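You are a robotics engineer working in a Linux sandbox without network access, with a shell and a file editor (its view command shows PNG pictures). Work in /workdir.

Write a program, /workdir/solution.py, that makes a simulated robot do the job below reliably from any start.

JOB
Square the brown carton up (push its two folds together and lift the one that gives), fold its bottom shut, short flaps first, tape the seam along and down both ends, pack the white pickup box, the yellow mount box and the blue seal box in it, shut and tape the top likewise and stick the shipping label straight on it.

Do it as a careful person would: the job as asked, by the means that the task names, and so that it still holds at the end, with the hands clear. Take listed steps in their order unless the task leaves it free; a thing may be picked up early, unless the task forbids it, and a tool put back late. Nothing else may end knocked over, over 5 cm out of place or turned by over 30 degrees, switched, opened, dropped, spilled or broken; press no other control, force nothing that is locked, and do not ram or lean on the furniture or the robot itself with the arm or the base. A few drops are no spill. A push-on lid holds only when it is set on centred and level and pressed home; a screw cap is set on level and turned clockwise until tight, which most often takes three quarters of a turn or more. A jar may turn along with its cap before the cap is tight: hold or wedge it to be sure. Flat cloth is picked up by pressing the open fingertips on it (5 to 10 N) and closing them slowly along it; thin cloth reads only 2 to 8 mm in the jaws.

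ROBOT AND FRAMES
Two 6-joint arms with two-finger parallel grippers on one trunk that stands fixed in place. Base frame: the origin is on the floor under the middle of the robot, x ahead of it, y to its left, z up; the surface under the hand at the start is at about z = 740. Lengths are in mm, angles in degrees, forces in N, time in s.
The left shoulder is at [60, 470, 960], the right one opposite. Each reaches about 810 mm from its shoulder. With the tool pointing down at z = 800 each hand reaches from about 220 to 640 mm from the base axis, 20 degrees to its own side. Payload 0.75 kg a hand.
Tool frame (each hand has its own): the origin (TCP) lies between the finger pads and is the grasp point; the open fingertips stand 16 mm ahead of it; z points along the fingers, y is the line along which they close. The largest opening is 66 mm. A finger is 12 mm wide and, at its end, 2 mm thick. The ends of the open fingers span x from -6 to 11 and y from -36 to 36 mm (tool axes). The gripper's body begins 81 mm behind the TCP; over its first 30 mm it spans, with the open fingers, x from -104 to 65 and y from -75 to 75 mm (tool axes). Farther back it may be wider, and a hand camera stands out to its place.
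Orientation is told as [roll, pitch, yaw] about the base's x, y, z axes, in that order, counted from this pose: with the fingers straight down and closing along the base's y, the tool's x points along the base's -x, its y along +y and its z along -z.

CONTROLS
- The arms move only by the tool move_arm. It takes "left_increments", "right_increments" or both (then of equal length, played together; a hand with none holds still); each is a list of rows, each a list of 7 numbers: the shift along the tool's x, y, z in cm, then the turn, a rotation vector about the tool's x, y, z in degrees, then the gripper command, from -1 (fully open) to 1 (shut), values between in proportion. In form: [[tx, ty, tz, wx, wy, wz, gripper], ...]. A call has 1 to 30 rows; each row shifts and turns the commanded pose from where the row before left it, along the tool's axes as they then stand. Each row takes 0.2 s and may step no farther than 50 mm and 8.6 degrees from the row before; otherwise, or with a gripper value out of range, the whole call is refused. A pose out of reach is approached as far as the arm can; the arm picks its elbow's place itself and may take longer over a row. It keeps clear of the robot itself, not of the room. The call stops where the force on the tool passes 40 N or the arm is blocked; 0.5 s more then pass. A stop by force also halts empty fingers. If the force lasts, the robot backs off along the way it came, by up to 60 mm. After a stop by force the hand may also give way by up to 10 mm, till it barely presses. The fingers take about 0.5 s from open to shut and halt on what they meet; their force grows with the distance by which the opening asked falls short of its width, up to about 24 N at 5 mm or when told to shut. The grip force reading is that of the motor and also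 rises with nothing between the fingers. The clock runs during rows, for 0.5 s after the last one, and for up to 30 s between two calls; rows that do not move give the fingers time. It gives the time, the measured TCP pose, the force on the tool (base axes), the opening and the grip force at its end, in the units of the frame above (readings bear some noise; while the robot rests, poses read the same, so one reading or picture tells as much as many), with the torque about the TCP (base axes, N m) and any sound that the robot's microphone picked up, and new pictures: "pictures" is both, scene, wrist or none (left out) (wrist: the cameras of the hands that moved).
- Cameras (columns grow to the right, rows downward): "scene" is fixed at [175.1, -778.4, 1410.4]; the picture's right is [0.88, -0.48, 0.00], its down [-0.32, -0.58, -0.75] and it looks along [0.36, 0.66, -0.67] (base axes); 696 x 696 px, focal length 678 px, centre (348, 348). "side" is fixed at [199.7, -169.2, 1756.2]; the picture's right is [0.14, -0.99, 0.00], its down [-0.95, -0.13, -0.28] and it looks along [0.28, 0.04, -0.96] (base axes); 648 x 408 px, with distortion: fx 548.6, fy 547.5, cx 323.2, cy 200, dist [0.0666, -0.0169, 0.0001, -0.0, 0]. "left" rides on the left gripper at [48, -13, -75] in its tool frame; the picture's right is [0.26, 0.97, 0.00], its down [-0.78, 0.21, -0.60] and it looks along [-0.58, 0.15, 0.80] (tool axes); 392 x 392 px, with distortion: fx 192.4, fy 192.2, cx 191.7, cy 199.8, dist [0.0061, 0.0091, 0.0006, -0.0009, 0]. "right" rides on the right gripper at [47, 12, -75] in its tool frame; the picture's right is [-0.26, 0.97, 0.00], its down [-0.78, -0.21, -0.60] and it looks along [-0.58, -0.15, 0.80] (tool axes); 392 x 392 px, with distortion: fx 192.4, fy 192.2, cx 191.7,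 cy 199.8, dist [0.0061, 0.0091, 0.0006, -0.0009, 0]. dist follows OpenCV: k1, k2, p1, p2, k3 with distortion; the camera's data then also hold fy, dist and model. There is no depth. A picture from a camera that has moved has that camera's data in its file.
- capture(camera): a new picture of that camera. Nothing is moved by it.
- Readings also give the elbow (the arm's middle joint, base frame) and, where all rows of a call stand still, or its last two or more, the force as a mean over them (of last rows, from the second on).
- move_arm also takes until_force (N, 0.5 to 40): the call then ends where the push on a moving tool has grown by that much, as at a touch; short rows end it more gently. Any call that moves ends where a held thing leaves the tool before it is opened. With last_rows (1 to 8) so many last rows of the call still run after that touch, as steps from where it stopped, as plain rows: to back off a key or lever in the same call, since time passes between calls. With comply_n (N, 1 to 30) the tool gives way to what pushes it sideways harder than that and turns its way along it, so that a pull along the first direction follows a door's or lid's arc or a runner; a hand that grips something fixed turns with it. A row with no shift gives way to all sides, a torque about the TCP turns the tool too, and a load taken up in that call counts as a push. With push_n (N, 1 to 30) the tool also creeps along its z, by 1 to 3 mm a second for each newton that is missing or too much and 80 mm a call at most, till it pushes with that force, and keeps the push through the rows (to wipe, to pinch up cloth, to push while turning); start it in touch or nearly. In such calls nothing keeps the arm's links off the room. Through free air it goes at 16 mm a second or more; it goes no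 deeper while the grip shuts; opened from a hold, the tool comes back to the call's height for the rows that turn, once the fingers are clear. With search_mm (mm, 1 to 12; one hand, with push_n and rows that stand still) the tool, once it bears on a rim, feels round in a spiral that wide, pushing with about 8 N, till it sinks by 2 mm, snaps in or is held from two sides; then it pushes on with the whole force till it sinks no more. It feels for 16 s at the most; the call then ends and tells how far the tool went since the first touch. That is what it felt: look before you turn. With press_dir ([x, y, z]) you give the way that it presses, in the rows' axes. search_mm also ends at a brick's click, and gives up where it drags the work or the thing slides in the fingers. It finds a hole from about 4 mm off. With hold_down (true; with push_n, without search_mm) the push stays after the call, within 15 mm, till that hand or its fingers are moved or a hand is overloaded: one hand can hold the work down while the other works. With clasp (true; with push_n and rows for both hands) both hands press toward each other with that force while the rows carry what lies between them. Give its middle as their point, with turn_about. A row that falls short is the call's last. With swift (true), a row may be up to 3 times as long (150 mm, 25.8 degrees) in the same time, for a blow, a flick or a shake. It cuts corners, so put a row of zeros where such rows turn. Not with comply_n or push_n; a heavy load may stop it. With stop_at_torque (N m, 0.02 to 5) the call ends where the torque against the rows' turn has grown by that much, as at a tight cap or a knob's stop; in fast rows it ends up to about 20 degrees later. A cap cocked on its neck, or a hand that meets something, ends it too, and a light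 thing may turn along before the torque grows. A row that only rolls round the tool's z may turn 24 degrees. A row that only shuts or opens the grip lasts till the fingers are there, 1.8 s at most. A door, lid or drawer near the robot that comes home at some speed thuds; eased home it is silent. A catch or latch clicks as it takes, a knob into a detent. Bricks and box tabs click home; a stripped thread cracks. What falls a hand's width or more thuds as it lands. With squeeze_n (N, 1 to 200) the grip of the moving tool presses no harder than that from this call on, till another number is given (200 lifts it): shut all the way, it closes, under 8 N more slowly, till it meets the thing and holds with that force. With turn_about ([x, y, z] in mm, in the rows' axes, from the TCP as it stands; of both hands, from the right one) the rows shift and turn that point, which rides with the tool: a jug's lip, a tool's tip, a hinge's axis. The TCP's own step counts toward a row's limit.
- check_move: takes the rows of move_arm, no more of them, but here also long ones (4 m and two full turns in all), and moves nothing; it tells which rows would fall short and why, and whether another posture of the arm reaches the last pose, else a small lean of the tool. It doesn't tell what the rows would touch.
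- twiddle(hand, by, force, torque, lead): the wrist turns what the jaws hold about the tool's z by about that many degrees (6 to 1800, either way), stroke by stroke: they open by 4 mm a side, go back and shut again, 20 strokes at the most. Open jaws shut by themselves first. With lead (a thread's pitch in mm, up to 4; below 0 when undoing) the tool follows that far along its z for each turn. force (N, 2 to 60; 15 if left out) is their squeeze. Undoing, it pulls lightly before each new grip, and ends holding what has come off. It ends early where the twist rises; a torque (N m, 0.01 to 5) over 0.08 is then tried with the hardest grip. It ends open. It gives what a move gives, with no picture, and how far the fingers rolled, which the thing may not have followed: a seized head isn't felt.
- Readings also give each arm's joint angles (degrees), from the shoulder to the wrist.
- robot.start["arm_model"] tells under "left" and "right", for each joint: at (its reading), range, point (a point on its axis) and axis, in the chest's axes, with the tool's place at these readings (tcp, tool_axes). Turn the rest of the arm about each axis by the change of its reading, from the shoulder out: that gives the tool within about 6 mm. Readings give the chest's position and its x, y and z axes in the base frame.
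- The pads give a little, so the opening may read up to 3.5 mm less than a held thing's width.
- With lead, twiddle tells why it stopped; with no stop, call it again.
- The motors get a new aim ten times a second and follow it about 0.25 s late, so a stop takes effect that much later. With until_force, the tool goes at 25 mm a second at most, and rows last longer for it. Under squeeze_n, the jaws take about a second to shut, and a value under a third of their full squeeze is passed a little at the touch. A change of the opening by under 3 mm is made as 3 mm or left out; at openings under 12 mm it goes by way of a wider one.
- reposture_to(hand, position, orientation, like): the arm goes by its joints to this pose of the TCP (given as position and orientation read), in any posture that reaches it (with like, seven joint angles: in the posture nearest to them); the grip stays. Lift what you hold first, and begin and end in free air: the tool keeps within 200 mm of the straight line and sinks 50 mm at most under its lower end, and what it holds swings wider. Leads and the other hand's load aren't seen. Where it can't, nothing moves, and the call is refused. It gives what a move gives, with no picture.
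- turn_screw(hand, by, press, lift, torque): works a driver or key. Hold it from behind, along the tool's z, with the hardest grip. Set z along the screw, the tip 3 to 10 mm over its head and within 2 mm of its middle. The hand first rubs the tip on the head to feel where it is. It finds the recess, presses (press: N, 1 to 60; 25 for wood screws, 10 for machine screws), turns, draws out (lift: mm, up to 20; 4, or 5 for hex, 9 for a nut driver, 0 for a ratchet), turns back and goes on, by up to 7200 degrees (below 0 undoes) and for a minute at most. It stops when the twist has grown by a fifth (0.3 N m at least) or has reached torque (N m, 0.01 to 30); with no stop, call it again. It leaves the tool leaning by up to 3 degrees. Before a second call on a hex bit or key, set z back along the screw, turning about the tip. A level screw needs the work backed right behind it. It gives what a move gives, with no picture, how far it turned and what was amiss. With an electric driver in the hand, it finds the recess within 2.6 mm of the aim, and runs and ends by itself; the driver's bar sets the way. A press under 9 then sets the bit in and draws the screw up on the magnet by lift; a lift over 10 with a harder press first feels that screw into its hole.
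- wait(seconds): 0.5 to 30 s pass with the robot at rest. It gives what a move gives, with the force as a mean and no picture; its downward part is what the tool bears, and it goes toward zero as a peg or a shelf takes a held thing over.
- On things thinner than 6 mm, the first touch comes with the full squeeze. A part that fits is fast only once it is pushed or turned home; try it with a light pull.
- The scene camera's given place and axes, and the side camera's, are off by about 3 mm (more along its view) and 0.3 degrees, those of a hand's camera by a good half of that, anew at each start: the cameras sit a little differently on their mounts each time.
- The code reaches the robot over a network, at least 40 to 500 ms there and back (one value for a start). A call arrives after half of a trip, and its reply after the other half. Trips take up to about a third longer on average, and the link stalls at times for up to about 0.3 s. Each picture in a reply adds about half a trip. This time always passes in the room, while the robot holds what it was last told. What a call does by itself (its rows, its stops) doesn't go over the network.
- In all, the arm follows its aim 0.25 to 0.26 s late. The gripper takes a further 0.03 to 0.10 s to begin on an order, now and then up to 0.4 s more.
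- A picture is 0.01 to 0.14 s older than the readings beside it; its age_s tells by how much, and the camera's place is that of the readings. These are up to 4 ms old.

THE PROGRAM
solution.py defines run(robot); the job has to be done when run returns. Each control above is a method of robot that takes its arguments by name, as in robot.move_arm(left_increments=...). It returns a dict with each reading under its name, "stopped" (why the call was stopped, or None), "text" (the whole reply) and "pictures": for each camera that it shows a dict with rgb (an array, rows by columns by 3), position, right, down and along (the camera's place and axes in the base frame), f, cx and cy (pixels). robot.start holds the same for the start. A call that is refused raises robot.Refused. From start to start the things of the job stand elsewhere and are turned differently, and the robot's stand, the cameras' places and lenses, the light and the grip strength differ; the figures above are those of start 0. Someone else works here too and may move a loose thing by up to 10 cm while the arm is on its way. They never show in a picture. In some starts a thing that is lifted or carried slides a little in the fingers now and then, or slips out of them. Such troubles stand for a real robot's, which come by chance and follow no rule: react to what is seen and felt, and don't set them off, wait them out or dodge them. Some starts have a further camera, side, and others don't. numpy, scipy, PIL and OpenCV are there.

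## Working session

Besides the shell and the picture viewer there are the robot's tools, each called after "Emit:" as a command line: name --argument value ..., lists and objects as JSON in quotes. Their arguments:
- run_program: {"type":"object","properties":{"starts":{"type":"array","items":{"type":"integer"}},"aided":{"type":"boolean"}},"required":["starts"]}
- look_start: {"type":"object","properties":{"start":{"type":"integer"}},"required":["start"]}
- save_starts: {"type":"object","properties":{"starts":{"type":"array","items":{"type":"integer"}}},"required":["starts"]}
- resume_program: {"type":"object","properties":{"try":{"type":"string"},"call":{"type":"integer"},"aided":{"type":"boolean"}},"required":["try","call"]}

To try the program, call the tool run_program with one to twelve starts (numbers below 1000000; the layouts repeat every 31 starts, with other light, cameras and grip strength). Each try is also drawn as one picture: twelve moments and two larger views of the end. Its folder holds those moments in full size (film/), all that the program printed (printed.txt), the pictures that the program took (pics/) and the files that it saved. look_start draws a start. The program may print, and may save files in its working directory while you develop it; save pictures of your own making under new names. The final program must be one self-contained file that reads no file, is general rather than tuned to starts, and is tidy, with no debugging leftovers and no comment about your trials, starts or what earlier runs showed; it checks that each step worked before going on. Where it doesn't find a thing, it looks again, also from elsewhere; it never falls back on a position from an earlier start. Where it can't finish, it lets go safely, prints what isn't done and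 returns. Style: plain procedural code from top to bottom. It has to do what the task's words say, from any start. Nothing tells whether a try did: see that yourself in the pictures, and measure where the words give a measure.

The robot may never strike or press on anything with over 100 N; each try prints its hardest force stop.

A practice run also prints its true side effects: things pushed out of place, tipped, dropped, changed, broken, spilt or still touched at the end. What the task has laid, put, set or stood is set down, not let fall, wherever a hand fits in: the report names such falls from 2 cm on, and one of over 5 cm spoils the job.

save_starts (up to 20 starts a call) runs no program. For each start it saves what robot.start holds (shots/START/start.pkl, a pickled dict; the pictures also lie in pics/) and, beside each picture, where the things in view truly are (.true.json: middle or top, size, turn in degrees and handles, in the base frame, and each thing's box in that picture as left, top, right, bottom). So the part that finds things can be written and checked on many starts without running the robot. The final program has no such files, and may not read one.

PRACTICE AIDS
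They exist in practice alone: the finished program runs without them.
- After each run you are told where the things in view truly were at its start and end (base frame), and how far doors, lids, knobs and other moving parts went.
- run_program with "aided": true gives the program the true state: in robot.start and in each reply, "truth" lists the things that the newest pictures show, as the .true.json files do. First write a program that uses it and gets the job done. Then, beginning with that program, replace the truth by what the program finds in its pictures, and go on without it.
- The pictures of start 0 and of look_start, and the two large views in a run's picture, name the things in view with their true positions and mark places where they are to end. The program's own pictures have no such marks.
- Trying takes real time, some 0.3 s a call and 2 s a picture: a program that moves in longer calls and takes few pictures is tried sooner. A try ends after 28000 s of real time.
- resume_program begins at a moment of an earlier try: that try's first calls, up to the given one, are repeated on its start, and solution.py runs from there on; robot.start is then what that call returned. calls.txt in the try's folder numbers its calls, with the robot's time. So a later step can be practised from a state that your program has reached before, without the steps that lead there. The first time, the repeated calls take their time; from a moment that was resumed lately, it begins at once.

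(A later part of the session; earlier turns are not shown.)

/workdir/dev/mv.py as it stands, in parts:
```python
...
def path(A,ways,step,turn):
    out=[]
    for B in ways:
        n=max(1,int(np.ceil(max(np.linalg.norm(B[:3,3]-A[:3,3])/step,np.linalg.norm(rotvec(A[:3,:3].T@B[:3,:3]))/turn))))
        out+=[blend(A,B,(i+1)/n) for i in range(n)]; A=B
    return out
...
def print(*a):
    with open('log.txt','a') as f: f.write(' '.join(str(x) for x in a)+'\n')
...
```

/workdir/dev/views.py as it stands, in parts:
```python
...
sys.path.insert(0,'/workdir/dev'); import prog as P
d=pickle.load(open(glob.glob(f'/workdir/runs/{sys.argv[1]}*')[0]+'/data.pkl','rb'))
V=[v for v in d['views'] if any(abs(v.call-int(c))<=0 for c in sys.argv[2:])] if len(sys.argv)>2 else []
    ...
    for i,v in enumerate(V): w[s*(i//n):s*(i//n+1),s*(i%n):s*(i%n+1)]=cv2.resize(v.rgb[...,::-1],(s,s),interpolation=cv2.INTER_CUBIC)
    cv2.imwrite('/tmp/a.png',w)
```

Emit:
run_program --starts '[31,34,36,38,43,48,49,52,53,54,60,61]' --aided false

```text
start 31: the program ran to its end; ended at 1959 s after 963 calls; force stops 0; side effects: none; picture: runs/092_start31/film.png
truly, at the start (base frame, mm): brown carton middle [502.0, -70.0, 742.0], turned -75.0 degrees; white pickup box middle [441.0, -453.0, 757.0], turned 178.0 degrees; brown carton inside top [458.0, -81.0, 818.0], turned -75.0 degrees; yellow mount box middle [413.0, 248.0, 760.0], turned -18.0 degrees; blue seal box middle [373.0, 132.0, 755.0], turned -160.0 degrees; shipping label middle [555.0, -451.0, 815.0], turned -97.0 degrees; brown carton left bottom flap middle [410.0, -58.0, 748.0], turned to 0.0 degrees (shut 90.0, open 0.0); brown carton left wall middle [493.0, -36.0, 748.0], turned to 2.0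 degrees (shut 90.0, open 0.0); brown carton front bottom flap middle [416.0, -93.0, 742.0], turned to 0.0 degrees (shut 90.0, open 0.0); brown carton back bottom flap middle [453.0, -238.0, 751.0], turned to 0.0 degrees (shut 90.0, open 0.0); brown carton right bottom flap middle [466.0, -271.0, 744.0], turned to -0.0 degrees (shut 90.0, open 0.0); brown carton left top flap middle [575.0, -15.0, 748.0], turned to 0.0 degrees (shut 90.0, open 0.0); brown carton back wall middle [539.0, -215.0, 751.0], turned to 178.0 degrees (shut 90.0, open 0.0); brown carton right wall middle [548.0, -249.0, 744.0], turned to 2.0 degrees (shut 90.0, open 0.0); brown carton front top flap middle [587.0, -48.0, 742.0], turned to 0.0 degrees (shut 90.0, open 0.0); red tape gun middle [615.0, 232.0, 769.0], turned -83.0 degrees
truly, at the end (base frame, mm): brown carton middle [494.0, 25.0, 792.0], turned -91.0 degrees; white pickup box middle [380.0, -21.0, 764.0], turned -92.0 degrees; yellow mount box middle [453.0, -32.0, 767.0], turned 87.0 degrees; blue seal box middle [423.0, 83.0, 762.0], turned 88.0 degrees; shipping label middle [414.0, 23.0, 845.0], turned -2.0 degrees
truly, parts that move: brown carton left bottom flap turns from 90 (shut) to 0 (open) degrees: 0 at the start, -0.2 to 105.2 on the way, 89.7 at the end; brown carton left wall turns from 90 (shut) to 0 (open) degrees: 2 at the start, 2 to 135 on the way, 87.4 at the end; brown carton front bottom flap turns from 90 (shut) to 0 (open) degrees: 0 at the start, -3.6 to 90.4 on the way, 90 at the end; brown carton back bottom flap turns from 90 (shut) to 0 (open) degrees: 0 at the start, 0 to 90.3 on the way, 90 at the end; brown carton right bottom flap turns from 90 (shut) to 0 (open) degrees: -0 at the start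, -0.3 to 105.2 on the way, 89.7 at the end; brown carton left top flap turns from 90 (shut) to 0 (open) degrees: 0 at the start, -1 to 100.5 on the way, 90 at the end; brown carton back wall turns from 90 (shut) to 0 (open) degrees: 178 at the start, 45 to 178 on the way, 92.6 at the end; brown carton right wall turns from 90 (shut) to 0 (open) degrees: 2 at the start, 2 to 135 on the way, 87.4 at the end
The carton is packed, taped and labelled.

start 34: the program ran to its end; ended at 1985 s after 962 calls; force stops 0; side effects: none; picture: runs/092_start34/film.png
truly, at the start (base frame, mm): brown carton middle [400.0, -39.0, 742.0], turned -97.0 degrees; white pickup box middle [340.0, -482.0, 757.0], turned 82.0 degrees; brown carton inside top [356.0, -34.0, 818.0], turned -97.0 degrees; yellow mount box middle [386.0, 313.0, 760.0], turned -56.0 degrees; blue seal box middle [302.0, 142.0, 755.0], turned 148.0 degrees; shipping label middle [460.0, -442.0, 815.0], turned -90.0 degrees; brown carton left bottom flap middle [320.0, 6.0, 748.0], turned to 0.0 degrees (shut 90.0, open 0.0); brown carton left wall middle [404.0, -4.0, 748.0], turned to 2.0 degrees (shut 90.0, open 0.0); brown carton front bottom flap middle [312.0, -28.0, 742.0], turned to 0.0 degrees (shut 90.0, open 0.0); brown carton left top flap middle [489.0, -15.0, 748.0], turned to 0.0 degrees (shut 90.0, open 0.0); brown carton front top flap middle [488.0, -50.0, 742.0], turned to 0.0 degrees (shut 90.0, open 0.0); brown carton back wall middle [382.0, -188.0, 751.0], turned to 178.0 degrees (shut 90.0, open 0.0); brown carton back bottom flap middle [293.0, -177.0, 751.0], turned to 0.0 degrees (shut 90.0, open 0.0); brown carton back top flap middle [470.0, -199.0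, 751.0], turned to 0.0 degrees (shut 90.0, open 0.0); red tape gun middle [570.0, 260.0, 769.0], turned -104.0 degrees; label feeder middle [486.0, -441.0, 777.0], turned -90.0 degrees
truly, at the end (base frame, mm): brown carton middle [461.0, -45.0, 792.0], turned -90.0 degrees; white pickup box middle [350.0, -91.0, 764.0], turned -91.0 degrees; brown carton inside top [384.0, -44.0, 748.0], turned -90.0 degrees; yellow mount box middle [417.0, -99.0, 767.0], turned 89.0 degrees; blue seal box middle [386.0, 10.0, 762.0], turned 90.0 degrees; shipping label middle [383.0, -48.0, 845.0], turned 0.0 degrees; label feeder middle [486.0, -441.0, 777.0], turned -89.0 degrees
truly, parts that move: brown carton left bottom flap turns from 90 (shut) to 0 (open) degrees: 0 at the start, 0 to 103.1 on the way, 89.7 at the end; brown carton left wall turns from 90 (shut) to 0 (open) degrees: 2 at the start, 2 to 135 on the way, 87.4 at the end; brown carton front bottom flap turns from 90 (shut) to 0 (open) degrees: 0 at the start, -3.7 to 90.3 on the way, 90 at the end; brown carton left top flap turns from 90 (shut) to 0 (open) degrees: 0 at the start, -0.1 to 99.8 on the way, 90 at the end; brown carton front top flap turns from 90 (shut) to 0 (open) degrees: 0 at the start, -38.6 to 90.3 on the way, 90.3 at the end; brown carton back wall turns from 90 (shut) to 0 (open) degrees: 178 at the start, 45 to 178 on the way, 92.6 at the end; brown carton back bottom flap turns from 90 (shut) to 0 (open) degrees: 0 at the start, 0 to 90.3 on the way, 90 at the end; brown carton back top flap turns from 90 (shut) to 0 (open) degrees: 0 at the start, -33.9 to 90.3 on the way, 90.3 at the end
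The carton is packed, taped and labelled.

start 36: the program ran to its end; ended at 3417 s after 1564 calls; force stops 0; side effects: none; picture: runs/092_start36/film.png
truly, at the start (base frame, mm): white pickup box middle [364.0, -401.0, 757.0], turned 100.0 degrees; brown carton inside top [415.0, -75.0, 818.0], turned -90.0 degrees; yellow mount box middle [383.0, 258.0, 760.0], turned -71.0 degrees; blue seal box middle [341.0, 111.0, 755.0], turned -126.0 degrees; shipping label middle [490.0, -450.0, 815.0], turned -90.0 degrees; brown carton left bottom flap middle [375.0, -40.0, 748.0], turned to 0.0 degrees (shut 90.0, open 0.0); brown carton left wall middle [460.0, -40.0, 748.0], turned to 2.0 degrees (shut 90.0, open 0.0); brown carton front bottom flap middle [371.0, -75.0, 742.0], turned to 0.0 degrees (shut 90.0, open 0.0); brown carton back bottom flap middle [371.0, -225.0, 751.0], turned to 0.0 degrees (shut 90.0, open 0.0); brown carton back wall middle [460.0, -225.0, 751.0], turned to 178.0 degrees (shut 90.0, open 0.0); red tape gun middle [524.0, 231.0, 769.0], turned -80.0 degrees; brown carton left top flap middle [545.0, -40.0, 748.0], turned to 0.0 degrees (shut 90.0, open 0.0); brown carton front top flap middle [549.0, -75.0, 742.0], turned to 0.0 degrees (shut 90.0, open 0.0); brown carton back top flap middle [549.0, -225.0, 751.0], turned to 0.0 degrees (shut 90.0, open 0.0); label feeder middle [516.0, -450.0, 777.0], turned -90.0 degrees
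truly, at the end (base frame, mm): brown carton middle [465.0, -50.0, 792.0], turned -92.0 degrees; brown carton inside top [389.0, -48.0, 748.0], turned -92.0 degrees; yellow mount box middle [423.0, -103.0, 767.0], turned 88.0 degrees; blue seal box middle [395.0, 5.0, 762.0], turned -92.0 degrees; shipping label middle [386.0, -53.0, 845.0], turned -1.0 degrees; label feeder middle [516.0, -450.0, 777.0], turned -90.0 degrees
truly, parts that move: brown carton left bottom flap turns from 90 (shut) to 0 (open) degrees: 0 at the start, -0.9 to 101.4 on the way, 89.7 at the end; brown carton left wall turns from 90 (shut) to 0 (open) degrees: 2 at the start, 2 to 135 on the way, 87.4 at the end; brown carton front bottom flap turns from 90 (shut) to 0 (open) degrees: 0 at the start, -3.8 to 90.4 on the way, 90 at the end; brown carton back bottom flap turns from 90 (shut) to 0 (open) degrees: 0 at the start, 0 to 90.3 on the way, 90 at the end; brown carton back wall turns from 90 (shut) to 0 (open) degrees: 178 at the start, 45 to 178 on the way, 92.6 at the end; brown carton left top flap turns from 90 (shut) to 0 (open) degrees: 0 at the start, -0.6 to 99.7 on the way, 90 at the end; brown carton front top flap turns from 90 (shut) to 0 (open) degrees: 0 at the start, -39.2 to 90.3 on the way, 90.2 at the end; brown carton back top flap turns from 90 (shut) to 0 (open) degrees: 0 at the start, -33.5 to 90.3 on the way, 90.3 at the end
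Could not find the things: the blue box is not in sight.
Could not find the things: the blue box is not in sight.
Could not find the things: the blue box is not in sight.
The carton is packed, taped and labelled.

start 38: the program ran to its end; ended at 1892 s after 923 calls; force stops 0; side effects: none; picture: runs/092_start38/film.png
truly, at the start (base frame, mm): brown carton middle [460.0, 75.0, 742.0], turned -90.0 degrees; white pickup box middle [398.0, -383.0, 757.0], turned 113.0 degrees; brown carton inside top [415.0, 75.0, 818.0], turned -90.0 degrees; yellow mount box middle [371.0, 434.0, 760.0], turned 31.0 degrees; blue seal box middle [345.0, 225.0, 755.0], turned -74.0 degrees; shipping label middle [490.0, -300.0, 815.0], turned -90.0 degrees; brown carton back bottom flap middle [371.0, -75.0, 751.0], turned to 0.0 degrees (shut 90.0, open 0.0); brown carton back wall middle [460.0, -75.0, 751.0], turned to 178.0 degrees (shut 90.0, open 0.0); brown carton front bottom flap middle [371.0, 75.0, 742.0], turned to 0.0 degrees (shut 90.0, open 0.0); brown carton back top flap middle [549.0, -75.0, 751.0], turned to 0.0 degrees (shut 90.0, open 0.0); brown carton left bottom flap middle [375.0, 110.0, 748.0], turned to 0.0 degrees (shut 90.0, open 0.0); label feeder middle [516.0, -300.0, 777.0], turned -90.0 degrees; brown carton left wall middle [460.0, 110.0, 748.0], turned to 2.0 degrees (shut 90.0, open 0.0); brown carton front top flap middle [549.0, 75.0, 742.0], turned to 0.0 degrees (shut 90.0, open 0.0); brown carton left top flap middle [545.0, 110.0, 748.0], turned to 0.0 degrees (shut 90.0, open 0.0)
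truly, at the end (base frame, mm): brown carton middle [464.0, 10.0, 792.0], turned -93.0 degrees; white pickup box middle [353.0, -31.0, 764.0], turned -94.0 degrees; brown carton inside top [387.0, 14.0, 748.0], turned -93.0 degrees; yellow mount box middle [419.0, -44.0, 767.0], turned -90.0 degrees; blue seal box middle [393.0, 66.0, 762.0], turned 177.0 degrees; shipping label middle [380.0, 6.0, 845.0], turned -2.0 degrees; red tape gun middle [524.0, 382.0, 769.0], turned -80.0 degrees
truly, parts that move: brown carton back bottom flap turns from 90 (shut) to 0 (open) degrees: 0 at the start, -0.1 to 90.3 on the way, 90 at the end; brown carton back wall turns from 90 (shut) to 0 (open) degrees: 178 at the start, 45 to 178 on the way, 92.6 at the end; brown carton front bottom flap turns from 90 (shut) to 0 (open) degrees: 0 at the start, -3.8 to 90.3 on the way, 90 at the end; brown carton back top flap turns from 90 (shut) to 0 (open) degrees: 0 at the start, -34.1 to 90.3 on the way, 90.3 at the end; brown carton left bottom flap turns from 90 (shut) to 0 (open) degrees: 0 at the start, -0.4 to 103.4 on the way, 89.7 at the end; brown carton left wall turns from 90 (shut) to 0 (open) degrees: 2 at the start, 2 to 135 on the way, 87.4 at the end; brown carton front top flap turns from 90 (shut) to 0 (open) degrees: 0 at the start, -37.7 to 90.3 on the way, 90.2 at the end; brown carton left top flap turns from 90 (shut) to 0 (open) degrees: 0 at the start, -1.2 to 100.1 on the way, 90 at the end
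The carton is packed, taped and labelled.

start 43: the program ran to its end; ended at 1976 s after 915 calls; force stops 0; side effects: none; picture: runs/092_start43/film.png
truly, at the start (base frame, mm): brown carton middle [417.0, 6.0, 742.0], turned -112.0 degrees; white pickup box middle [289.0, -322.0, 757.0], turned -85.0 degrees; brown carton inside top [375.0, 22.0, 818.0], turned -112.0 degrees; yellow mount box middle [343.0, 438.0, 760.0], turned 130.0 degrees; blue seal box middle [317.0, 235.0, 755.0], turned -102.0 degrees; shipping label middle [571.0, -317.0, 815.0], turned -68.0 degrees; brown carton back wall middle [361.0, -134.0, 751.0], turned to 178.0 degrees (shut 90.0, open 0.0); brown carton back top flap middle [443.0, -167.0, 751.0], turned to 0.0 degrees (shut 90.0, open 0.0); brown carton back bottom flap middle [278.0, -101.0, 751.0], turned to 0.0 degrees (shut 90.0, open 0.0); brown carton left bottom flap middle [351.0, 70.0, 748.0], turned to 0.0 degrees (shut 90.0, open 0.0); red tape gun middle [497.0, 347.0, 769.0], turned -84.0 degrees; brown carton front top flap middle [499.0, -27.0, 742.0], turned to 0.0 degrees (shut 90.0, open 0.0); brown carton front bottom flap middle [334.0, 39.0, 742.0], turned to 0.0 degrees (shut 90.0, open 0.0); brown carton left wall middle [430.0, 38.0, 748.0], turned to 2.0 degrees (shut 90.0, open 0.0); brown carton left top flap middle [509.0, 7.0, 748.0], turned to 0.0 degrees (shut 90.0, open 0.0); label feeder middle [595.0, -307.0, 777.0], turned -68.0 degrees
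truly, at the end (base frame, mm): brown carton middle [465.0, 13.0, 792.0], turned -92.0 degrees; white pickup box middle [353.0, -30.0, 764.0], turned 88.0 degrees; brown carton inside top [388.0, 15.0, 748.0], turned -92.0 degrees; yellow mount box middle [422.0, -35.0, 767.0], turned 88.0 degrees; blue seal box middle [391.0, 68.0, 762.0], turned 178.0 degrees; shipping label middle [387.0, 9.0, 845.0], turned -1.0 degrees; red tape gun middle [496.0, 347.0, 769.0], turned -84.0 degrees
truly, parts that move: brown carton back wall turns from 90 (shut) to 0 (open) degrees: 178 at the start, 45 to 178 on the way, 92.6 at the end; brown carton back top flap turns from 90 (shut) to 0 (open) degrees: 0 at the start, -31.4 to 90.3 on the way, 90.3 at the end; brown carton back bottom flap turns from 90 (shut) to 0 (open) degrees: 0 at the start, 0 to 90.3 on the way, 90 at the end; brown carton left bottom flap turns from 90 (shut) to 0 (open) degrees: 0 at the start, -0.1 to 102.3 on the way, 89.7 at the end; brown carton front top flap turns from 90 (shut) to 0 (open) degrees: 0 at the start, -40.1 to 90.3 on the way, 90.3 at the end; brown carton front bottom flap turns from 90 (shut) to 0 (open) degrees: 0 at the start, -3.9 to 90.3 on the way, 90 at the end; brown carton left wall turns from 90 (shut) to 0 (open) degrees: 2 at the start, 2 to 135 on the way, 87.4 at the end; brown carton left top flap turns from 90 (shut) to 0 (open) degrees: 0 at the start, -0.3 to 99.7 on the way, 90 at the end
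The carton is packed, taped and labelled.

start 48: the program ran to its end; ended at 2237 s after 1141 calls; force stops 0; side effects: none; picture: runs/092_start48/film.png
truly, at the start (base frame, mm): brown carton middle [421.0, -64.0, 742.0], turned -65.0 degrees; white pickup box middle [322.0, -371.0, 757.0], turned -96.0 degrees; brown carton inside top [381.0, -83.0, 818.0], turned -65.0 degrees; yellow mount box middle [380.0, 226.0, 760.0], turned -127.0 degrees; blue seal box middle [306.0, 120.0, 755.0], turned -23.0 degrees; shipping label middle [552.0, -402.0, 815.0], turned -125.0 degrees; brown carton left wall middle [406.0, -32.0, 748.0], turned to 2.0 degrees (shut 90.0, open 0.0); brown carton left bottom flap middle [329.0, -69.0, 748.0], turned to 0.0 degrees (shut 90.0, open 0.0); brown carton left top flap middle [483.0, 4.0, 748.0], turned to 0.0 degrees (shut 90.0, open 0.0); brown carton front bottom flap middle [341.0, -102.0, 742.0], turned to 0.0 degrees (shut 90.0, open 0.0); brown carton front top flap middle [501.0, -26.0, 742.0], turned to 0.0 degrees (shut 90.0, open 0.0); brown carton back bottom flap middle [405.0, -238.0, 751.0], turned to 0.0 degrees (shut 90.0, open 0.0); brown carton right bottom flap middle [423.0, -268.0, 744.0], turned to -0.0 degrees (shut 90.0, open 0.0); brown carton back wall middle [485.0, -200.0, 751.0], turned to 178.0 degrees (shut 90.0, open 0.0); brown carton right wall middle [500.0, -232.0, 744.0], turned to 2.0 degrees (shut 90.0, open 0.0); brown carton back top flap middle [565.0, -162.0, 751.0], turned to 0.0 degrees (shut 90.0, open 0.0)
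truly, at the end (base frame, mm): brown carton middle [528.0, 73.0, 792.0], turned -90.0 degrees; white pickup box middle [418.0, 28.0, 764.0], turned -90.0 degrees; brown carton inside top [451.0, 72.0, 748.0], turned -90.0 degrees; yellow mount box middle [484.0, 18.0, 767.0], turned -91.0 degrees; blue seal box middle [451.0, 127.0, 762.0], turned -90.0 degrees; shipping label middle [376.0, 21.0, 845.0], turned 4.0 degrees
truly, parts that move: brown carton left wall turns from 90 (shut) to 0 (open) degrees: 2 at the start, 2 to 135 on the way, 87.5 at the end; brown carton left bottom flap turns from 90 (shut) to 0 (open) degrees: 0 at the start, 0 to 102.1 on the way, 89.7 at the end; brown carton left top flap turns from 90 (shut) to 0 (open) degrees: 0 at the start, -0.4 to 99.6 on the way, 89.9 at the end; brown carton front bottom flap turns from 90 (shut) to 0 (open) degrees: 0 at the start, -3.7 to 90.3 on the way, 90 at the end; brown carton front top flap turns from 90 (shut) to 0 (open) degrees: 0 at the start, -39.5 to 90.3 on the way, 90.2 at the end; brown carton back bottom flap turns from 90 (shut) to 0 (open) degrees: 0 at the start, -0.2 to 90.3 on the way, 90 at the end; brown carton right bottom flap turns from 90 (shut) to 0 (open) degrees: -0 at the start, -0.1 to 105.5 on the way, 89.7 at the end; brown carton back wall turns from 90 (shut) to 0 (open) degrees: 178 at the start, 45 to 178 on the way, 92.5 at the end
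Could not put the tape gun back: the carton is not as expected.
Could not put the tape gun back: the carton is not as expected.
Could not put the tape gun back: the carton is not as expected.
Could not put the tape gun back: the carton is not as expected.
Not done: put the tape gun back, take the hands away.

start 49: the program ran to its end; ended at 1937 s after 1004 calls; force stops 0; side effects: none; picture: runs/092_start49/film.png
truly, at the start (base frame, mm): brown carton middle [345.0, -29.0, 742.0], turned -75.0 degrees; white pickup box middle [321.0, -395.0, 757.0], turned -105.0 degrees; brown carton inside top [302.0, -40.0, 818.0], turned -75.0 degrees; yellow mount box middle [346.0, 365.0, 760.0], turned -126.0 degrees; blue seal box middle [357.0, 181.0, 755.0], turned -74.0 degrees; shipping label middle [413.0, -402.0, 815.0], turned -85.0 degrees; red tape gun middle [487.0, 274.0, 769.0], turned -86.0 degrees; brown carton back wall middle [384.0, -174.0, 751.0], turned to 178.0 degrees (shut 90.0, open 0.0); brown carton back bottom flap middle [298.0, -197.0, 751.0], turned to 0.0 degrees (shut 90.0, open 0.0); brown carton left top flap middle [419.0, 27.0, 748.0], turned to 0.0 degrees (shut 90.0, open 0.0); brown carton left wall middle [337.0, 5.0, 748.0], turned to 2.0 degrees (shut 90.0, open 0.0); label feeder middle [438.0, -400.0, 777.0], turned -85.0 degrees; brown carton back top flap middle [470.0, -151.0, 751.0], turned to 0.0 degrees (shut 90.0, open 0.0); brown carton front top flap middle [431.0, -6.0, 742.0], turned to 0.0 degrees (shut 90.0, open 0.0); brown carton left bottom flap middle [254.0, -17.0, 748.0], turned to 0.0 degrees (shut 90.0, open 0.0); brown carton front bottom flap middle [260.0, -52.0, 742.0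], turned to 0.0 degrees (shut 90.0, open 0.0)
truly, at the end (base frame, mm): brown carton middle [466.0, -47.0, 792.0], turned -92.0 degrees; white pickup box middle [353.0, -83.0, 764.0], turned 87.0 degrees; brown carton inside top [389.0, -44.0, 748.0], turned -92.0 degrees; yellow mount box middle [423.0, -97.0, 767.0], turned -93.0 degrees; blue seal box middle [395.0, 8.0, 762.0], turned -2.0 degrees; shipping label middle [389.0, -65.0, 845.0], turned -3.0 degrees; label feeder middle [438.0, -400.0, 777.0], turned -85.0 degrees
truly, parts that move: brown carton back wall turns from 90 (shut) to 0 (open) degrees: 178 at the start, 45 to 178 on the way, 92.6 at the end; brown carton back bottom flap turns from 90 (shut) to 0 (open) degrees: 0 at the start, -0.8 to 90.3 on the way, 90 at the end; brown carton left top flap turns from 90 (shut) to 0 (open) degrees: 0 at the start, 0 to 100.6 on the way, 90 at the end; brown carton left wall turns from 90 (shut) to 0 (open) degrees: 2 at the start, 2 to 135 on the way, 87.4 at the end; brown carton back top flap turns from 90 (shut) to 0 (open) degrees: 0 at the start, -34.1 to 90.3 on the way, 90.3 at the end; brown carton front top flap turns from 90 (shut) to 0 (open) degrees: 0 at the start, -42.2 to 90.3 on the way, 90.3 at the end; brown carton left bottom flap turns from 90 (shut) to 0 (open) degrees: 0 at the start, 0 to 103.1 on the way, 89.7 at the end; brown carton front bottom flap turns from 90 (shut) to 0 (open) degrees: 0 at the start, -4.1 to 90.4 on the way, 90 at the end
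Taking it up again: the yellow box slipped out of the left hand.
The carton is packed, taped and labelled.

start 52: the program ran to its end; ended at 2161 s after 1047 calls; force stops 0; side effects: none; picture: runs/092_start52/film.png
truly, at the start (base frame, mm): brown carton middle [449.0, -217.0, 742.0], turned -179.0 degrees; white pickup box middle [295.0, -518.0, 757.0], turned -58.0 degrees; brown carton inside top [448.0, -173.0, 818.0], turned -179.0 degrees; yellow mount box middle [284.0, 25.0, 760.0], turned 2.0 degrees; blue seal box middle [277.0, 211.0, 755.0], turned 98.0 degrees; shipping label middle [390.0, -450.0, 815.0], turned -90.0 degrees; brown carton back bottom flap middle [297.0, -132.0, 751.0], turned to 0.0 degrees (shut 90.0, open 0.0); brown carton back wall middle [299.0, -221.0, 751.0], turned to 178.0 degrees (shut 90.0, open 0.0); brown carton front bottom flap middle [447.0, -129.0, 742.0], turned to 0.0 degrees (shut 90.0, open 0.0); brown carton left bottom flap middle [482.0, -132.0, 748.0], turned to 0.0 degrees (shut 90.0, open 0.0); label feeder middle [416.0, -450.0, 777.0], turned -90.0 degrees; brown carton back top flap middle [301.0, -310.0, 751.0], turned to 0.0 degrees (shut 90.0, open 0.0); brown carton left wall middle [484.0, -217.0, 748.0], turned to 2.0 degrees (shut 90.0, open 0.0); red tape gun middle [424.0, 231.0, 769.0], turned -80.0 degrees; brown carton front top flap middle [451.0, -306.0, 742.0], turned to 0.0 degrees (shut 90.0, open 0.0); brown carton left top flap middle [486.0, -302.0, 748.0], turned to 0.0 degrees (shut 90.0, open 0.0)
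truly, at the end (base frame, mm): brown carton middle [456.0, -109.0, 792.0], turned -91.0 degrees; white pickup box middle [346.0, -152.0, 764.0], turned -91.0 degrees; brown carton inside top [379.0, -107.0, 748.0], turned -91.0 degrees; yellow mount box middle [413.0, -161.0, 767.0], turned 87.0 degrees; blue seal box middle [383.0, -55.0, 762.0], turned -91.0 degrees; shipping label middle [382.0, -110.0, 845.0], turned -1.0 degrees; label feeder middle [416.0, -450.0, 777.0], turned -90.0 degrees; brown carton right top flap middle [376.0, -184.0, 839.0], turned to 90.0 degrees (shut 90.0, open 0.0); brown carton right wall middle [377.0, -222.0, 792.0], turned to 87.4 degrees (shut 90.0, open 0.0)
truly, parts that move: brown carton back bottom flap turns from 90 (shut) to 0 (open) degrees: 0 at the start, 0 to 90.3 on the way, 90 at the end; brown carton back wall turns from 90 (shut) to 0 (open) degrees: 178 at the start, 45 to 178 on the way, 92.6 at the end; brown carton front bottom flap turns from 90 (shut) to 0 (open) degrees: 0 at the start, -4.1 to 90.3 on the way, 90 at the end; brown carton left bottom flap turns from 90 (shut) to 0 (open) degrees: 0 at the start, -0.1 to 105.1 on the way, 89.7 at the end; brown carton back top flap turns from 90 (shut) to 0 (open) degrees: 0 at the start, -33.2 to 90.3 on the way, 90.3 at the end; brown carton left wall turns from 90 (shut) to 0 (open) degrees: 2 at the start, 2 to 135 on the way, 87.4 at the end; brown carton front top flap turns from 90 (shut) to 0 (open) degrees: 0 at the start, -40.4 to 90.3 on the way, 90.3 at the end; brown carton left top flap turns from 90 (shut) to 0 (open) degrees: 0 at the start, -0.4 to 99.8 on the way, 90 at the end
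Could not pack the boxes: the white box slipped out of the right hand.
The carton is packed, taped and labelled.

start 53: the program ran to its end; ended at 1484 s after 784 calls; force stops 0; side effects: none; picture: runs/092_start53/film.png
truly, at the start (base frame, mm): brown carton middle [379.0, -60.0, 742.0], turned -81.0 degrees; white pickup box middle [508.0, -560.0, 757.0], turned 161.0 degrees; brown carton inside top [335.0, -67.0, 818.0], turned -81.0 degrees; yellow mount box middle [357.0, 274.0, 760.0], turned -64.0 degrees; blue seal box middle [370.0, 150.0, 755.0], turned 146.0 degrees; shipping label middle [485.0, -411.0, 815.0], turned -94.0 degrees; brown carton back bottom flap middle [313.0, -222.0, 751.0], turned to 0.0 degrees (shut 90.0, open 0.0); brown carton back wall middle [401.0, -208.0, 751.0], turned to 178.0 degrees (shut 90.0, open 0.0); brown carton left wall middle [374.0, -25.0, 748.0], turned to 2.0 degrees (shut 90.0, open 0.0); brown carton left bottom flap middle [290.0, -38.0, 748.0], turned to 0.0 degrees (shut 90.0, open 0.0); brown carton back top flap middle [489.0, -195.0, 751.0], turned to 0.0 degrees (shut 90.0, open 0.0); brown carton left top flap middle [458.0, -13.0, 748.0], turned to 0.0 degrees (shut 90.0, open 0.0); brown carton front bottom flap middle [291.0, -73.0, 742.0], turned to 0.0 degrees (shut 90.0, open 0.0); brown carton front top flap middle [467.0, -47.0, 742.0], turned to 0.0 degrees (shut 90.0, open 0.0); red tape gun middle [518.0, 256.0, 769.0], turned -86.0 degrees; label feeder middle [511.0, -413.0, 777.0], turned -94.0 degrees
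truly, at the end (base frame, mm): brown carton middle [320.0, 40.0, 866.0], turned -135.0 degrees; white pickup box middle [508.0, -560.0, 757.0], turned 161.0 degrees; brown carton inside top [374.0, -15.0, 911.0], turned -135.0 degrees; yellow mount box middle [361.0, 349.0, 760.0], turned -18.0 degrees; blue seal box middle [567.0, 441.0, 755.0], turned 146.0 degrees; shipping label middle [485.0, -411.0, 815.0], turned -94.0 degrees; label feeder middle [511.0, -413.0, 777.0], turned -94.0 degrees; red tape gun middle [469.0, 346.0, 769.0], turned -46.0 degrees
truly, parts that move: brown carton back bottom flap turns from 90 (shut) to 0 (open) degrees: 0 at the start, 0 to 90.3 on the way, 52.9 at the end; brown carton back wall turns from 90 (shut) to 0 (open) degrees: 178 at the start, 45 to 178 on the way, 92.5 at the end; brown carton left wall turns from 90 (shut) to 0 (open) degrees: 2 at the start, 2 to 135 on the way, 87.5 at the end; brown carton left bottom flap turns from 90 (shut) to 0 (open) degrees: 0 at the start, 0 to 100.9 on the way, 88.7 at the end; brown carton back top flap turns from 90 (shut) to 0 (open) degrees: 0 at the start, -3.9 to 5 on the way, 1.1 at the end; brown carton left top flap turns from 90 (shut) to 0 (open) degrees: 0 at the start, 0 to 0 on the way, -0 at the end; brown carton front bottom flap turns from 90 (shut) to 0 (open) degrees: 0 at the start, -3.7 to 90.3 on the way, 52.8 at the end; brown carton front top flap turns from 90 (shut) to 0 (open) degrees: 0 at the start, 0 to 9.2 on the way, 0.9 at the end
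Taking it up again: the tape gun slipped out of the left hand.
Could not shut and tape its bottom: the tape gun could not be gripped.
Could not shut and tape its bottom: the tape gun could not be gripped.
Could not shut and tape its bottom: the tape gun could not be gripped.
Could not shut and tape its bottom: the tape gun could not be gripped.
Not done: shut and tape its bottom, turn it over, pack the boxes, shut and tape its top, stick the label on, put the tape gun back, take the hands away.

start 54: the program ran to its end; ended at 1748 s after 951 calls; force stops 0; side effects: none; picture: runs/092_start54/film.png
truly, at the start (base frame, mm): white pickup box middle [386.0, -423.0, 757.0], turned -34.0 degrees; brown carton inside top [431.0, 12.0, 818.0], turned -112.0 degrees; yellow mount box middle [351.0, 438.0, 760.0], turned 174.0 degrees; blue seal box middle [350.0, 303.0, 755.0], turned -168.0 degrees; shipping label middle [605.0, -333.0, 815.0], turned -111.0 degrees; brown carton left bottom flap middle [406.0, 60.0, 748.0], turned to 0.0 degrees (shut 90.0, open 0.0); red tape gun middle [514.0, 346.0, 769.0], turned -99.0 degrees; brown carton front bottom flap middle [390.0, 29.0, 742.0], turned to 0.0 degrees (shut 90.0, open 0.0); brown carton back bottom flap middle [334.0, -110.0, 751.0], turned to 0.0 degrees (shut 90.0, open 0.0); brown carton left wall middle [485.0, 28.0, 748.0], turned to 2.0 degrees (shut 90.0, open 0.0); brown carton right bottom flap middle [324.0, -144.0, 744.0], turned to -0.0 degrees (shut 90.0, open 0.0); brown carton back wall middle [416.0, -143.0, 751.0], turned to 178.0 degrees (shut 90.0, open 0.0); brown carton right wall middle [403.0, -176.0, 744.0], turned to 2.0 degrees (shut 90.0, open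 0.0); brown carton left top flap middle [564.0, -3.0, 748.0], turned to 0.0 degrees (shut 90.0, open 0.0); brown carton front top flap middle [555.0, -37.0, 742.0], turned to 0.0 degrees (shut 90.0, open 0.0); brown carton back top flap middle [499.0, -176.0, 751.0], turned to 0.0 degrees (shut 90.0, open 0.0)
truly, at the end (base frame, mm): brown carton middle [481.0, 37.0, 792.0], turned -95.0 degrees; white pickup box middle [365.0, -1.0, 764.0], turned 85.0 degrees; yellow mount box middle [435.0, -19.0, 767.0], turned -96.0 degrees; blue seal box middle [411.0, 97.0, 762.0], turned -5.0 degrees; shipping label middle [391.0, 8.0, 845.0], turned 1.0 degrees
truly, parts that move: brown carton left bottom flap turns from 90 (shut) to 0 (open) degrees: 0 at the start, -0.8 to 100.9 on the way, 89.7 at the end; brown carton front bottom flap turns from 90 (shut) to 0 (open) degrees: 0 at the start, -3.7 to 90.3 on the way, 90 at the end; brown carton back bottom flap turns from 90 (shut) to 0 (open) degrees: 0 at the start, 0 to 90.3 on the way, 90 at the end; brown carton left wall turns from 90 (shut) to 0 (open) degrees: 2 at the start, 2 to 135 on the way, 87.5 at the end; brown carton right bottom flap turns from 90 (shut) to 0 (open) degrees: -0 at the start, -0.1 to 105.8 on the way, 89.7 at the end; brown carton back wall turns from 90 (shut) to 0 (open) degrees: 178 at the start, 45 to 178 on the way, 92.5 at the end; brown carton right wall turns from 90 (shut) to 0 (open) degrees: 2 at the start, 2 to 135 on the way, 87.5 at the end; brown carton left top flap turns from 90 (shut) to 0 (open) degrees: 0 at the start, -0.3 to 100.8 on the way, 90 at the end
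The carton is packed, taped and labelled.

start 60: the program ran to its end; ended at 2186 s after 938 calls; force stops 0; side effects: pack seal was dropped, not set down; blue seal box was let fall 19 cm into its place; picture: runs/092_start60/film.png
truly, at the start (base frame, mm): white pickup box middle [389.0, -457.0, 757.0], turned -48.0 degrees; brown carton inside top [380.0, -105.0, 818.0], turned -95.0 degrees; yellow mount box middle [403.0, 304.0, 760.0], turned -122.0 degrees; blue seal box middle [335.0, 63.0, 755.0], turned -11.0 degrees; shipping label middle [492.0, -496.0, 815.0], turned -90.0 degrees; brown carton left bottom flap middle [343.0, -67.0, 748.0], turned to 0.0 degrees (shut 90.0, open 0.0); brown carton back wall middle [411.0, -258.0, 751.0], turned to 178.0 degrees (shut 90.0, open 0.0); brown carton right wall middle [407.0, -294.0, 744.0], turned to 2.0 degrees (shut 90.0, open 0.0); brown carton front bottom flap middle [336.0, -101.0, 742.0], turned to 0.0 degrees (shut 90.0, open 0.0); brown carton back bottom flap middle [322.0, -250.0, 751.0], turned to 0.0 degrees (shut 90.0, open 0.0); brown carton right bottom flap middle [323.0, -286.0, 744.0], turned to -0.0 degrees (shut 90.0, open 0.0); brown carton right top flap middle [492.0, -301.0, 744.0], turned to -0.0 degrees (shut 90.0, open 0.0); brown carton back top flap middle [499.0, -266.0, 751.0], turned to 0.0 degrees (shut 90.0, open 0.0); brown carton left wall middle [427.0, -74.0, 748.0], turned to 2.0 degrees (shut 90.0, open 0.0); label feeder middle [518.0, -496.0, 777.0], turned -90.0 degrees; brown carton left top flap middle [512.0, -82.0, 748.0], turned to 0.0 degrees (shut 90.0, open 0.0)
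truly, at the end (base frame, mm): brown carton middle [467.0, 5.0, 792.0], turned -92.0 degrees; white pickup box middle [356.0, -37.0, 764.0], turned -92.0 degrees; brown carton inside top [390.0, 8.0, 748.0], turned -92.0 degrees; yellow mount box middle [426.0, -43.0, 767.0], turned -91.0 degrees; blue seal box middle [396.0, 59.0, 762.0], turned -94.0 degrees; shipping label middle [393.0, 2.0, 845.0], turned -1.0 degrees; label feeder middle [518.0, -496.0, 777.0], turned -90.0 degrees
truly, parts that move: brown carton left bottom flap turns from 90 (shut) to 0 (open) degrees: 0 at the start, -0.1 to 103 on the way, 89.7 at the end; brown carton back wall turns from 90 (shut) to 0 (open) degrees: 178 at the start, 45 to 178 on the way, 92.6 at the end; brown carton right wall turns from 90 (shut) to 0 (open) degrees: 2 at the start, 2 to 135 on the way, 87.4 at the end; brown carton front bottom flap turns from 90 (shut) to 0 (open) degrees: 0 at the start, -4 to 90.3 on the way, 90 at the end; brown carton back bottom flap turns from 90 (shut) to 0 (open) degrees: 0 at the start, 0 to 90.3 on the way, 90 at the end; brown carton right bottom flap turns from 90 (shut) to 0 (open) degrees: -0 at the start, -0.3 to 105.4 on the way, 89.7 at the end; brown carton right top flap turns from 90 (shut) to 0 (open) degrees: -0 at the start, -0.8 to 99.6 on the way, 90 at the end; brown carton back top flap turns from 90 (shut) to 0 (open) degrees: 0 at the start, -29.6 to 90.3 on the way, 90.3 at the end
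Taking it up again: the white box slipped out of the right hand.
Could not pack the boxes: the blue box slipped out of the left hand.
The carton is packed, taped and labelled.

start 61: the program ran to its end; ended at 1740 s after 932 calls; force stops 0; side effects: none; picture: runs/092_start61/film.png
truly, at the start (base frame, mm): white pickup box middle [340.0, -550.0, 757.0], turned 18.0 degrees; brown carton inside top [415.0, -125.0, 818.0], turned -90.0 degrees; yellow mount box middle [348.0, 178.0, 760.0], turned -154.0 degrees; blue seal box middle [327.0, 30.0, 755.0], turned 56.0 degrees; shipping label middle [490.0, -500.0, 815.0], turned -90.0 degrees; label feeder middle [516.0, -500.0, 777.0], turned -90.0 degrees; brown carton right bottom flap middle [375.0, -310.0, 744.0], turned to -0.0 degrees (shut 90.0, open 0.0); brown carton right wall middle [460.0, -310.0, 744.0], turned to 2.0 degrees (shut 90.0, open 0.0); brown carton back bottom flap middle [371.0, -275.0, 751.0], turned to 0.0 degrees (shut 90.0, open 0.0); brown carton back wall middle [460.0, -275.0, 751.0], turned to 178.0 degrees (shut 90.0, open 0.0); brown carton left bottom flap middle [375.0, -90.0, 748.0], turned to 0.0 degrees (shut 90.0, open 0.0); brown carton front bottom flap middle [371.0, -125.0, 742.0], turned to 0.0 degrees (shut 90.0, open 0.0); brown carton back top flap middle [549.0, -275.0, 751.0], turned to 0.0 degrees (shut 90.0, open 0.0); brown carton left wall middle [460.0, -90.0, 748.0], turned to 2.0 degrees (shut 90.0, open 0.0); red tape gun middle [524.0, 181.0, 769.0], turned -80.0 degrees; brown carton left top flap middle [545.0, -90.0, 748.0], turned to 0.0 degrees (shut 90.0, open 0.0)
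truly, at the end (base frame, mm): brown carton middle [462.0, 12.0, 792.0], turned -93.0 degrees; white pickup box middle [346.0, -26.0, 764.0], turned 87.0 degrees; brown carton inside top [385.0, 16.0, 748.0], turned -93.0 degrees; yellow mount box middle [418.0, -42.0, 767.0], turned -94.0 degrees; blue seal box middle [391.0, 72.0, 762.0], turned -92.0 degrees; shipping label middle [383.0, 10.0, 845.0], turned -2.0 degrees; label feeder middle [516.0, -500.0, 777.0], turned -90.0 degrees
truly, parts that move: brown carton right bottom flap turns from 90 (shut) to 0 (open) degrees: -0 at the start, -0.6 to 101.3 on the way, 89.7 at the end; brown carton right wall turns from 90 (shut) to 0 (open) degrees: 2 at the start, 2 to 135 on the way, 87.4 at the end; brown carton back bottom flap turns from 90 (shut) to 0 (open) degrees: 0 at the start, 0 to 90.3 on the way, 90 at the end; brown carton back wall turns from 90 (shut) to 0 (open) degrees: 178 at the start, 45 to 178 on the way, 92.6 at the end; brown carton left bottom flap turns from 90 (shut) to 0 (open) degrees: 0 at the start, -0.4 to 101.7 on the way, 89.7 at the end; brown carton front bottom flap turns from 90 (shut) to 0 (open) degrees: 0 at the start, -4.1 to 90.3 on the way, 90 at the end; brown carton back top flap turns from 90 (shut) to 0 (open) degrees: 0 at the start, -35.6 to 90.3 on the way, 90.3 at the end; brown carton left wall turns from 90 (shut) to 0 (open) degrees: 2 at the start, 2 to 135 on the way, 87.4 at the end
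The carton is packed, taped and labelled.
```

```bash
cd /workdir; ls runs/092_start48 runs/092_start48/film; ls runs/092_start48/pics | wc -l; ls runs/092_start48/pics | tail -8; sed -n '900,903p' runs/092_start48/calls.txt | cut -c1-400; du -sh runs/092_start48
```

```text
runs/092_start48:
calls.txt
film
film.png
pics
printed.txt
solution.py

runs/092_start48/film:
00_0s.png
01_52s.png
02_121s.png
03_206s.png
04_322s.png
05_495s.png
06_765s.png
07_944s.png
08_1170s.png
09_1448s.png
10_1888s.png
11_2237s.png
294
935_right.json
935_right.png
938_right.json
938_right.png
943_right.json
943_right.png
954_right.json
954_right.png
900 1734.8 s move_arm
901 1736.2 s move_arm
902 1737.0 s move_arm
903 1737.9 s move_arm
38M	runs/092_start48
```

View /workdir/runs/092_start48/film.png

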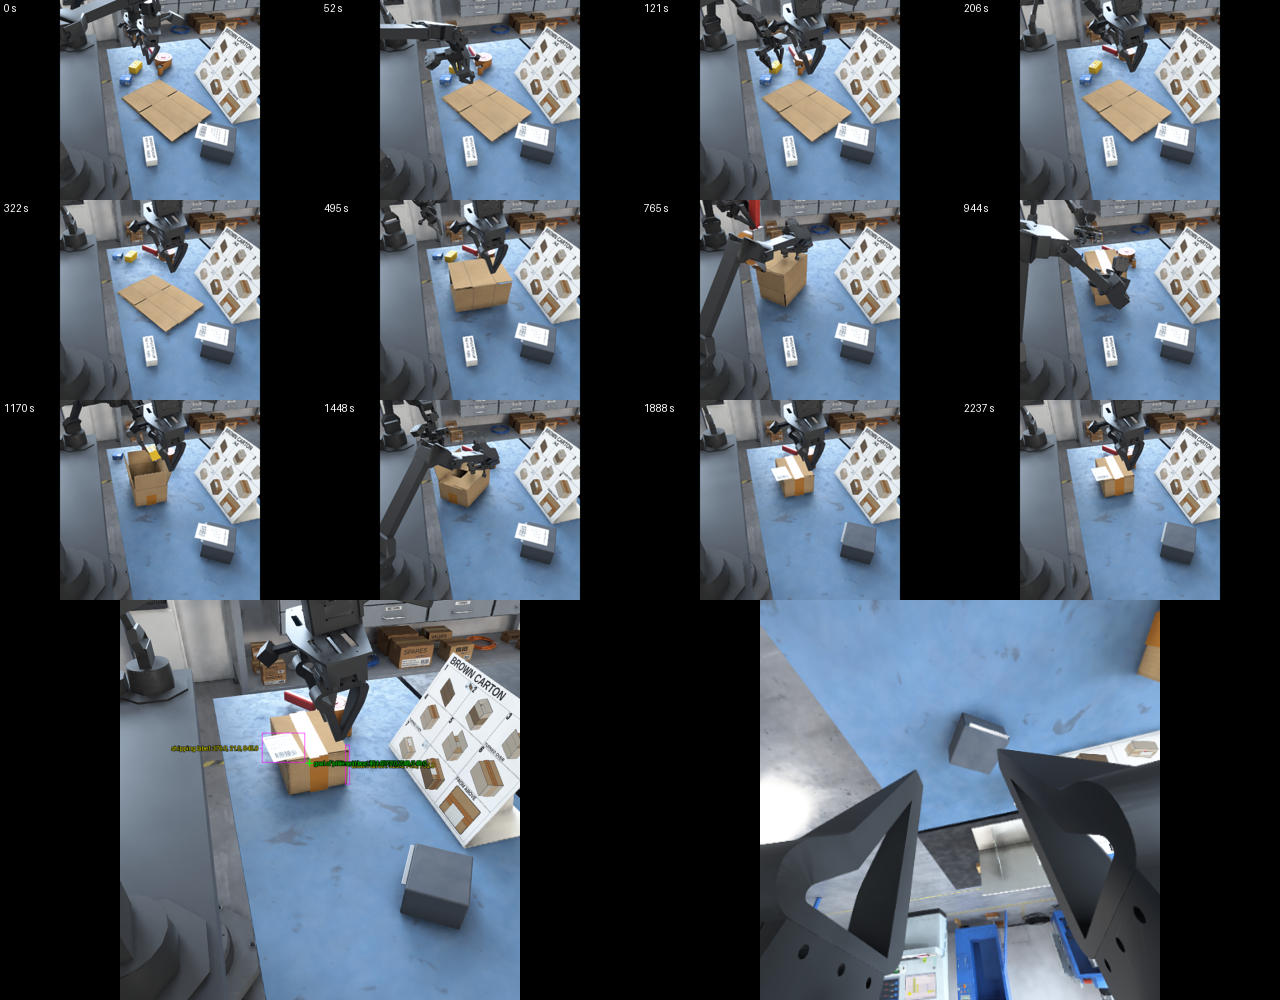

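```bash
cd /workdir; cat > dev/pv.py <<'E'
# pv.py RUN from to : montage of the program's own pictures
import sys,glob,cv2,numpy as np,os
d=glob.glob(f'/workdir/runs/{sys.argv[1]}*')[0]; a,b=map(int,sys.argv[2:4]); s=int(os.environ.get('S',390)); n=int(os.environ.get('N',4))
F=sorted((int(os.path.basename(f).split('_')[0]),f) for f in glob.glob(d+'/pics/*.png'))
F=[x for x in F if a<=x[0]<=b]; w=np.zeros((s*((len(F)+n-1)//n),s*n,3),np.uint8)
for i,(c,f) in enumerate(F):
    im=cv2.resize(cv2.imread(f),(s,s),interpolation=cv2.INTER_CUBIC); cv2.putText(im,os.path.basename(f)[:-4],(5,22),0,.7,(0,0,255),2); w[s*(i//n):s*(i//n+1),s*(i%n):s*(i%n+1)]=im
cv2.imwrite('/tmp/a.png',w); print([c for c,_ in F])
E
python3 dev/pv.py 092_start48 862 960; cat runs/092_start48/pics/935_right.json | head -c 600; grep -v move_arm runs/092_start48/calls.txt | awk '$1>860 && $1<960' | tr '\n' ';'
```

```text
[893, 898, 916, 921, 927, 930, 935, 938, 943, 954]
{"position": [333.1, -281.0, 1008.7], "right": [0.2706, 0.6175, 0.7386], "down": [0.7308, -0.6311, 0.26], "along": [0.6267, 0.4694, -0.622], "f": 192.4, "cx": 191.7, "cy": 199.8, "fy": 192.2, "dist": [0.0061, 0.0091, 0.0006, -0.0009, 0], "model": "radial", "age_s": 0.028}862 1667.0 s reposture_to;863 1667.1 s capture;865 1670.9 s reposture_to;866 1671.0 s capture;868 1675.2 s reposture_to;870 1679.7 s reposture_to;871 1679.8 s capture;873 1684.8 s reposture_to;874 1684.9 s capture;876 1689.1 s reposture_to;878 1692.4 s reposture_to;879 1692.5 s capture;883 1707.2 s reposture_to;889 1716.2 s capture;892 1725.8 s reposture_to;906 1744.0 s reposture_to;912 1752.2 s reposture_to;931 1778.1 s reposture_to;934 1783.1 s reposture_to;935 1783.2 s capture;939 1794.1 s reposture_to;941 1800.9 s reposture_to;950 1818.8 s reposture_to;951 1818.9 s capture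;954 1827.7 s reposture_to;956 1832.2 s reposture_to;957 1832.3 s capture;959 1838.6 s reposture_to;
```

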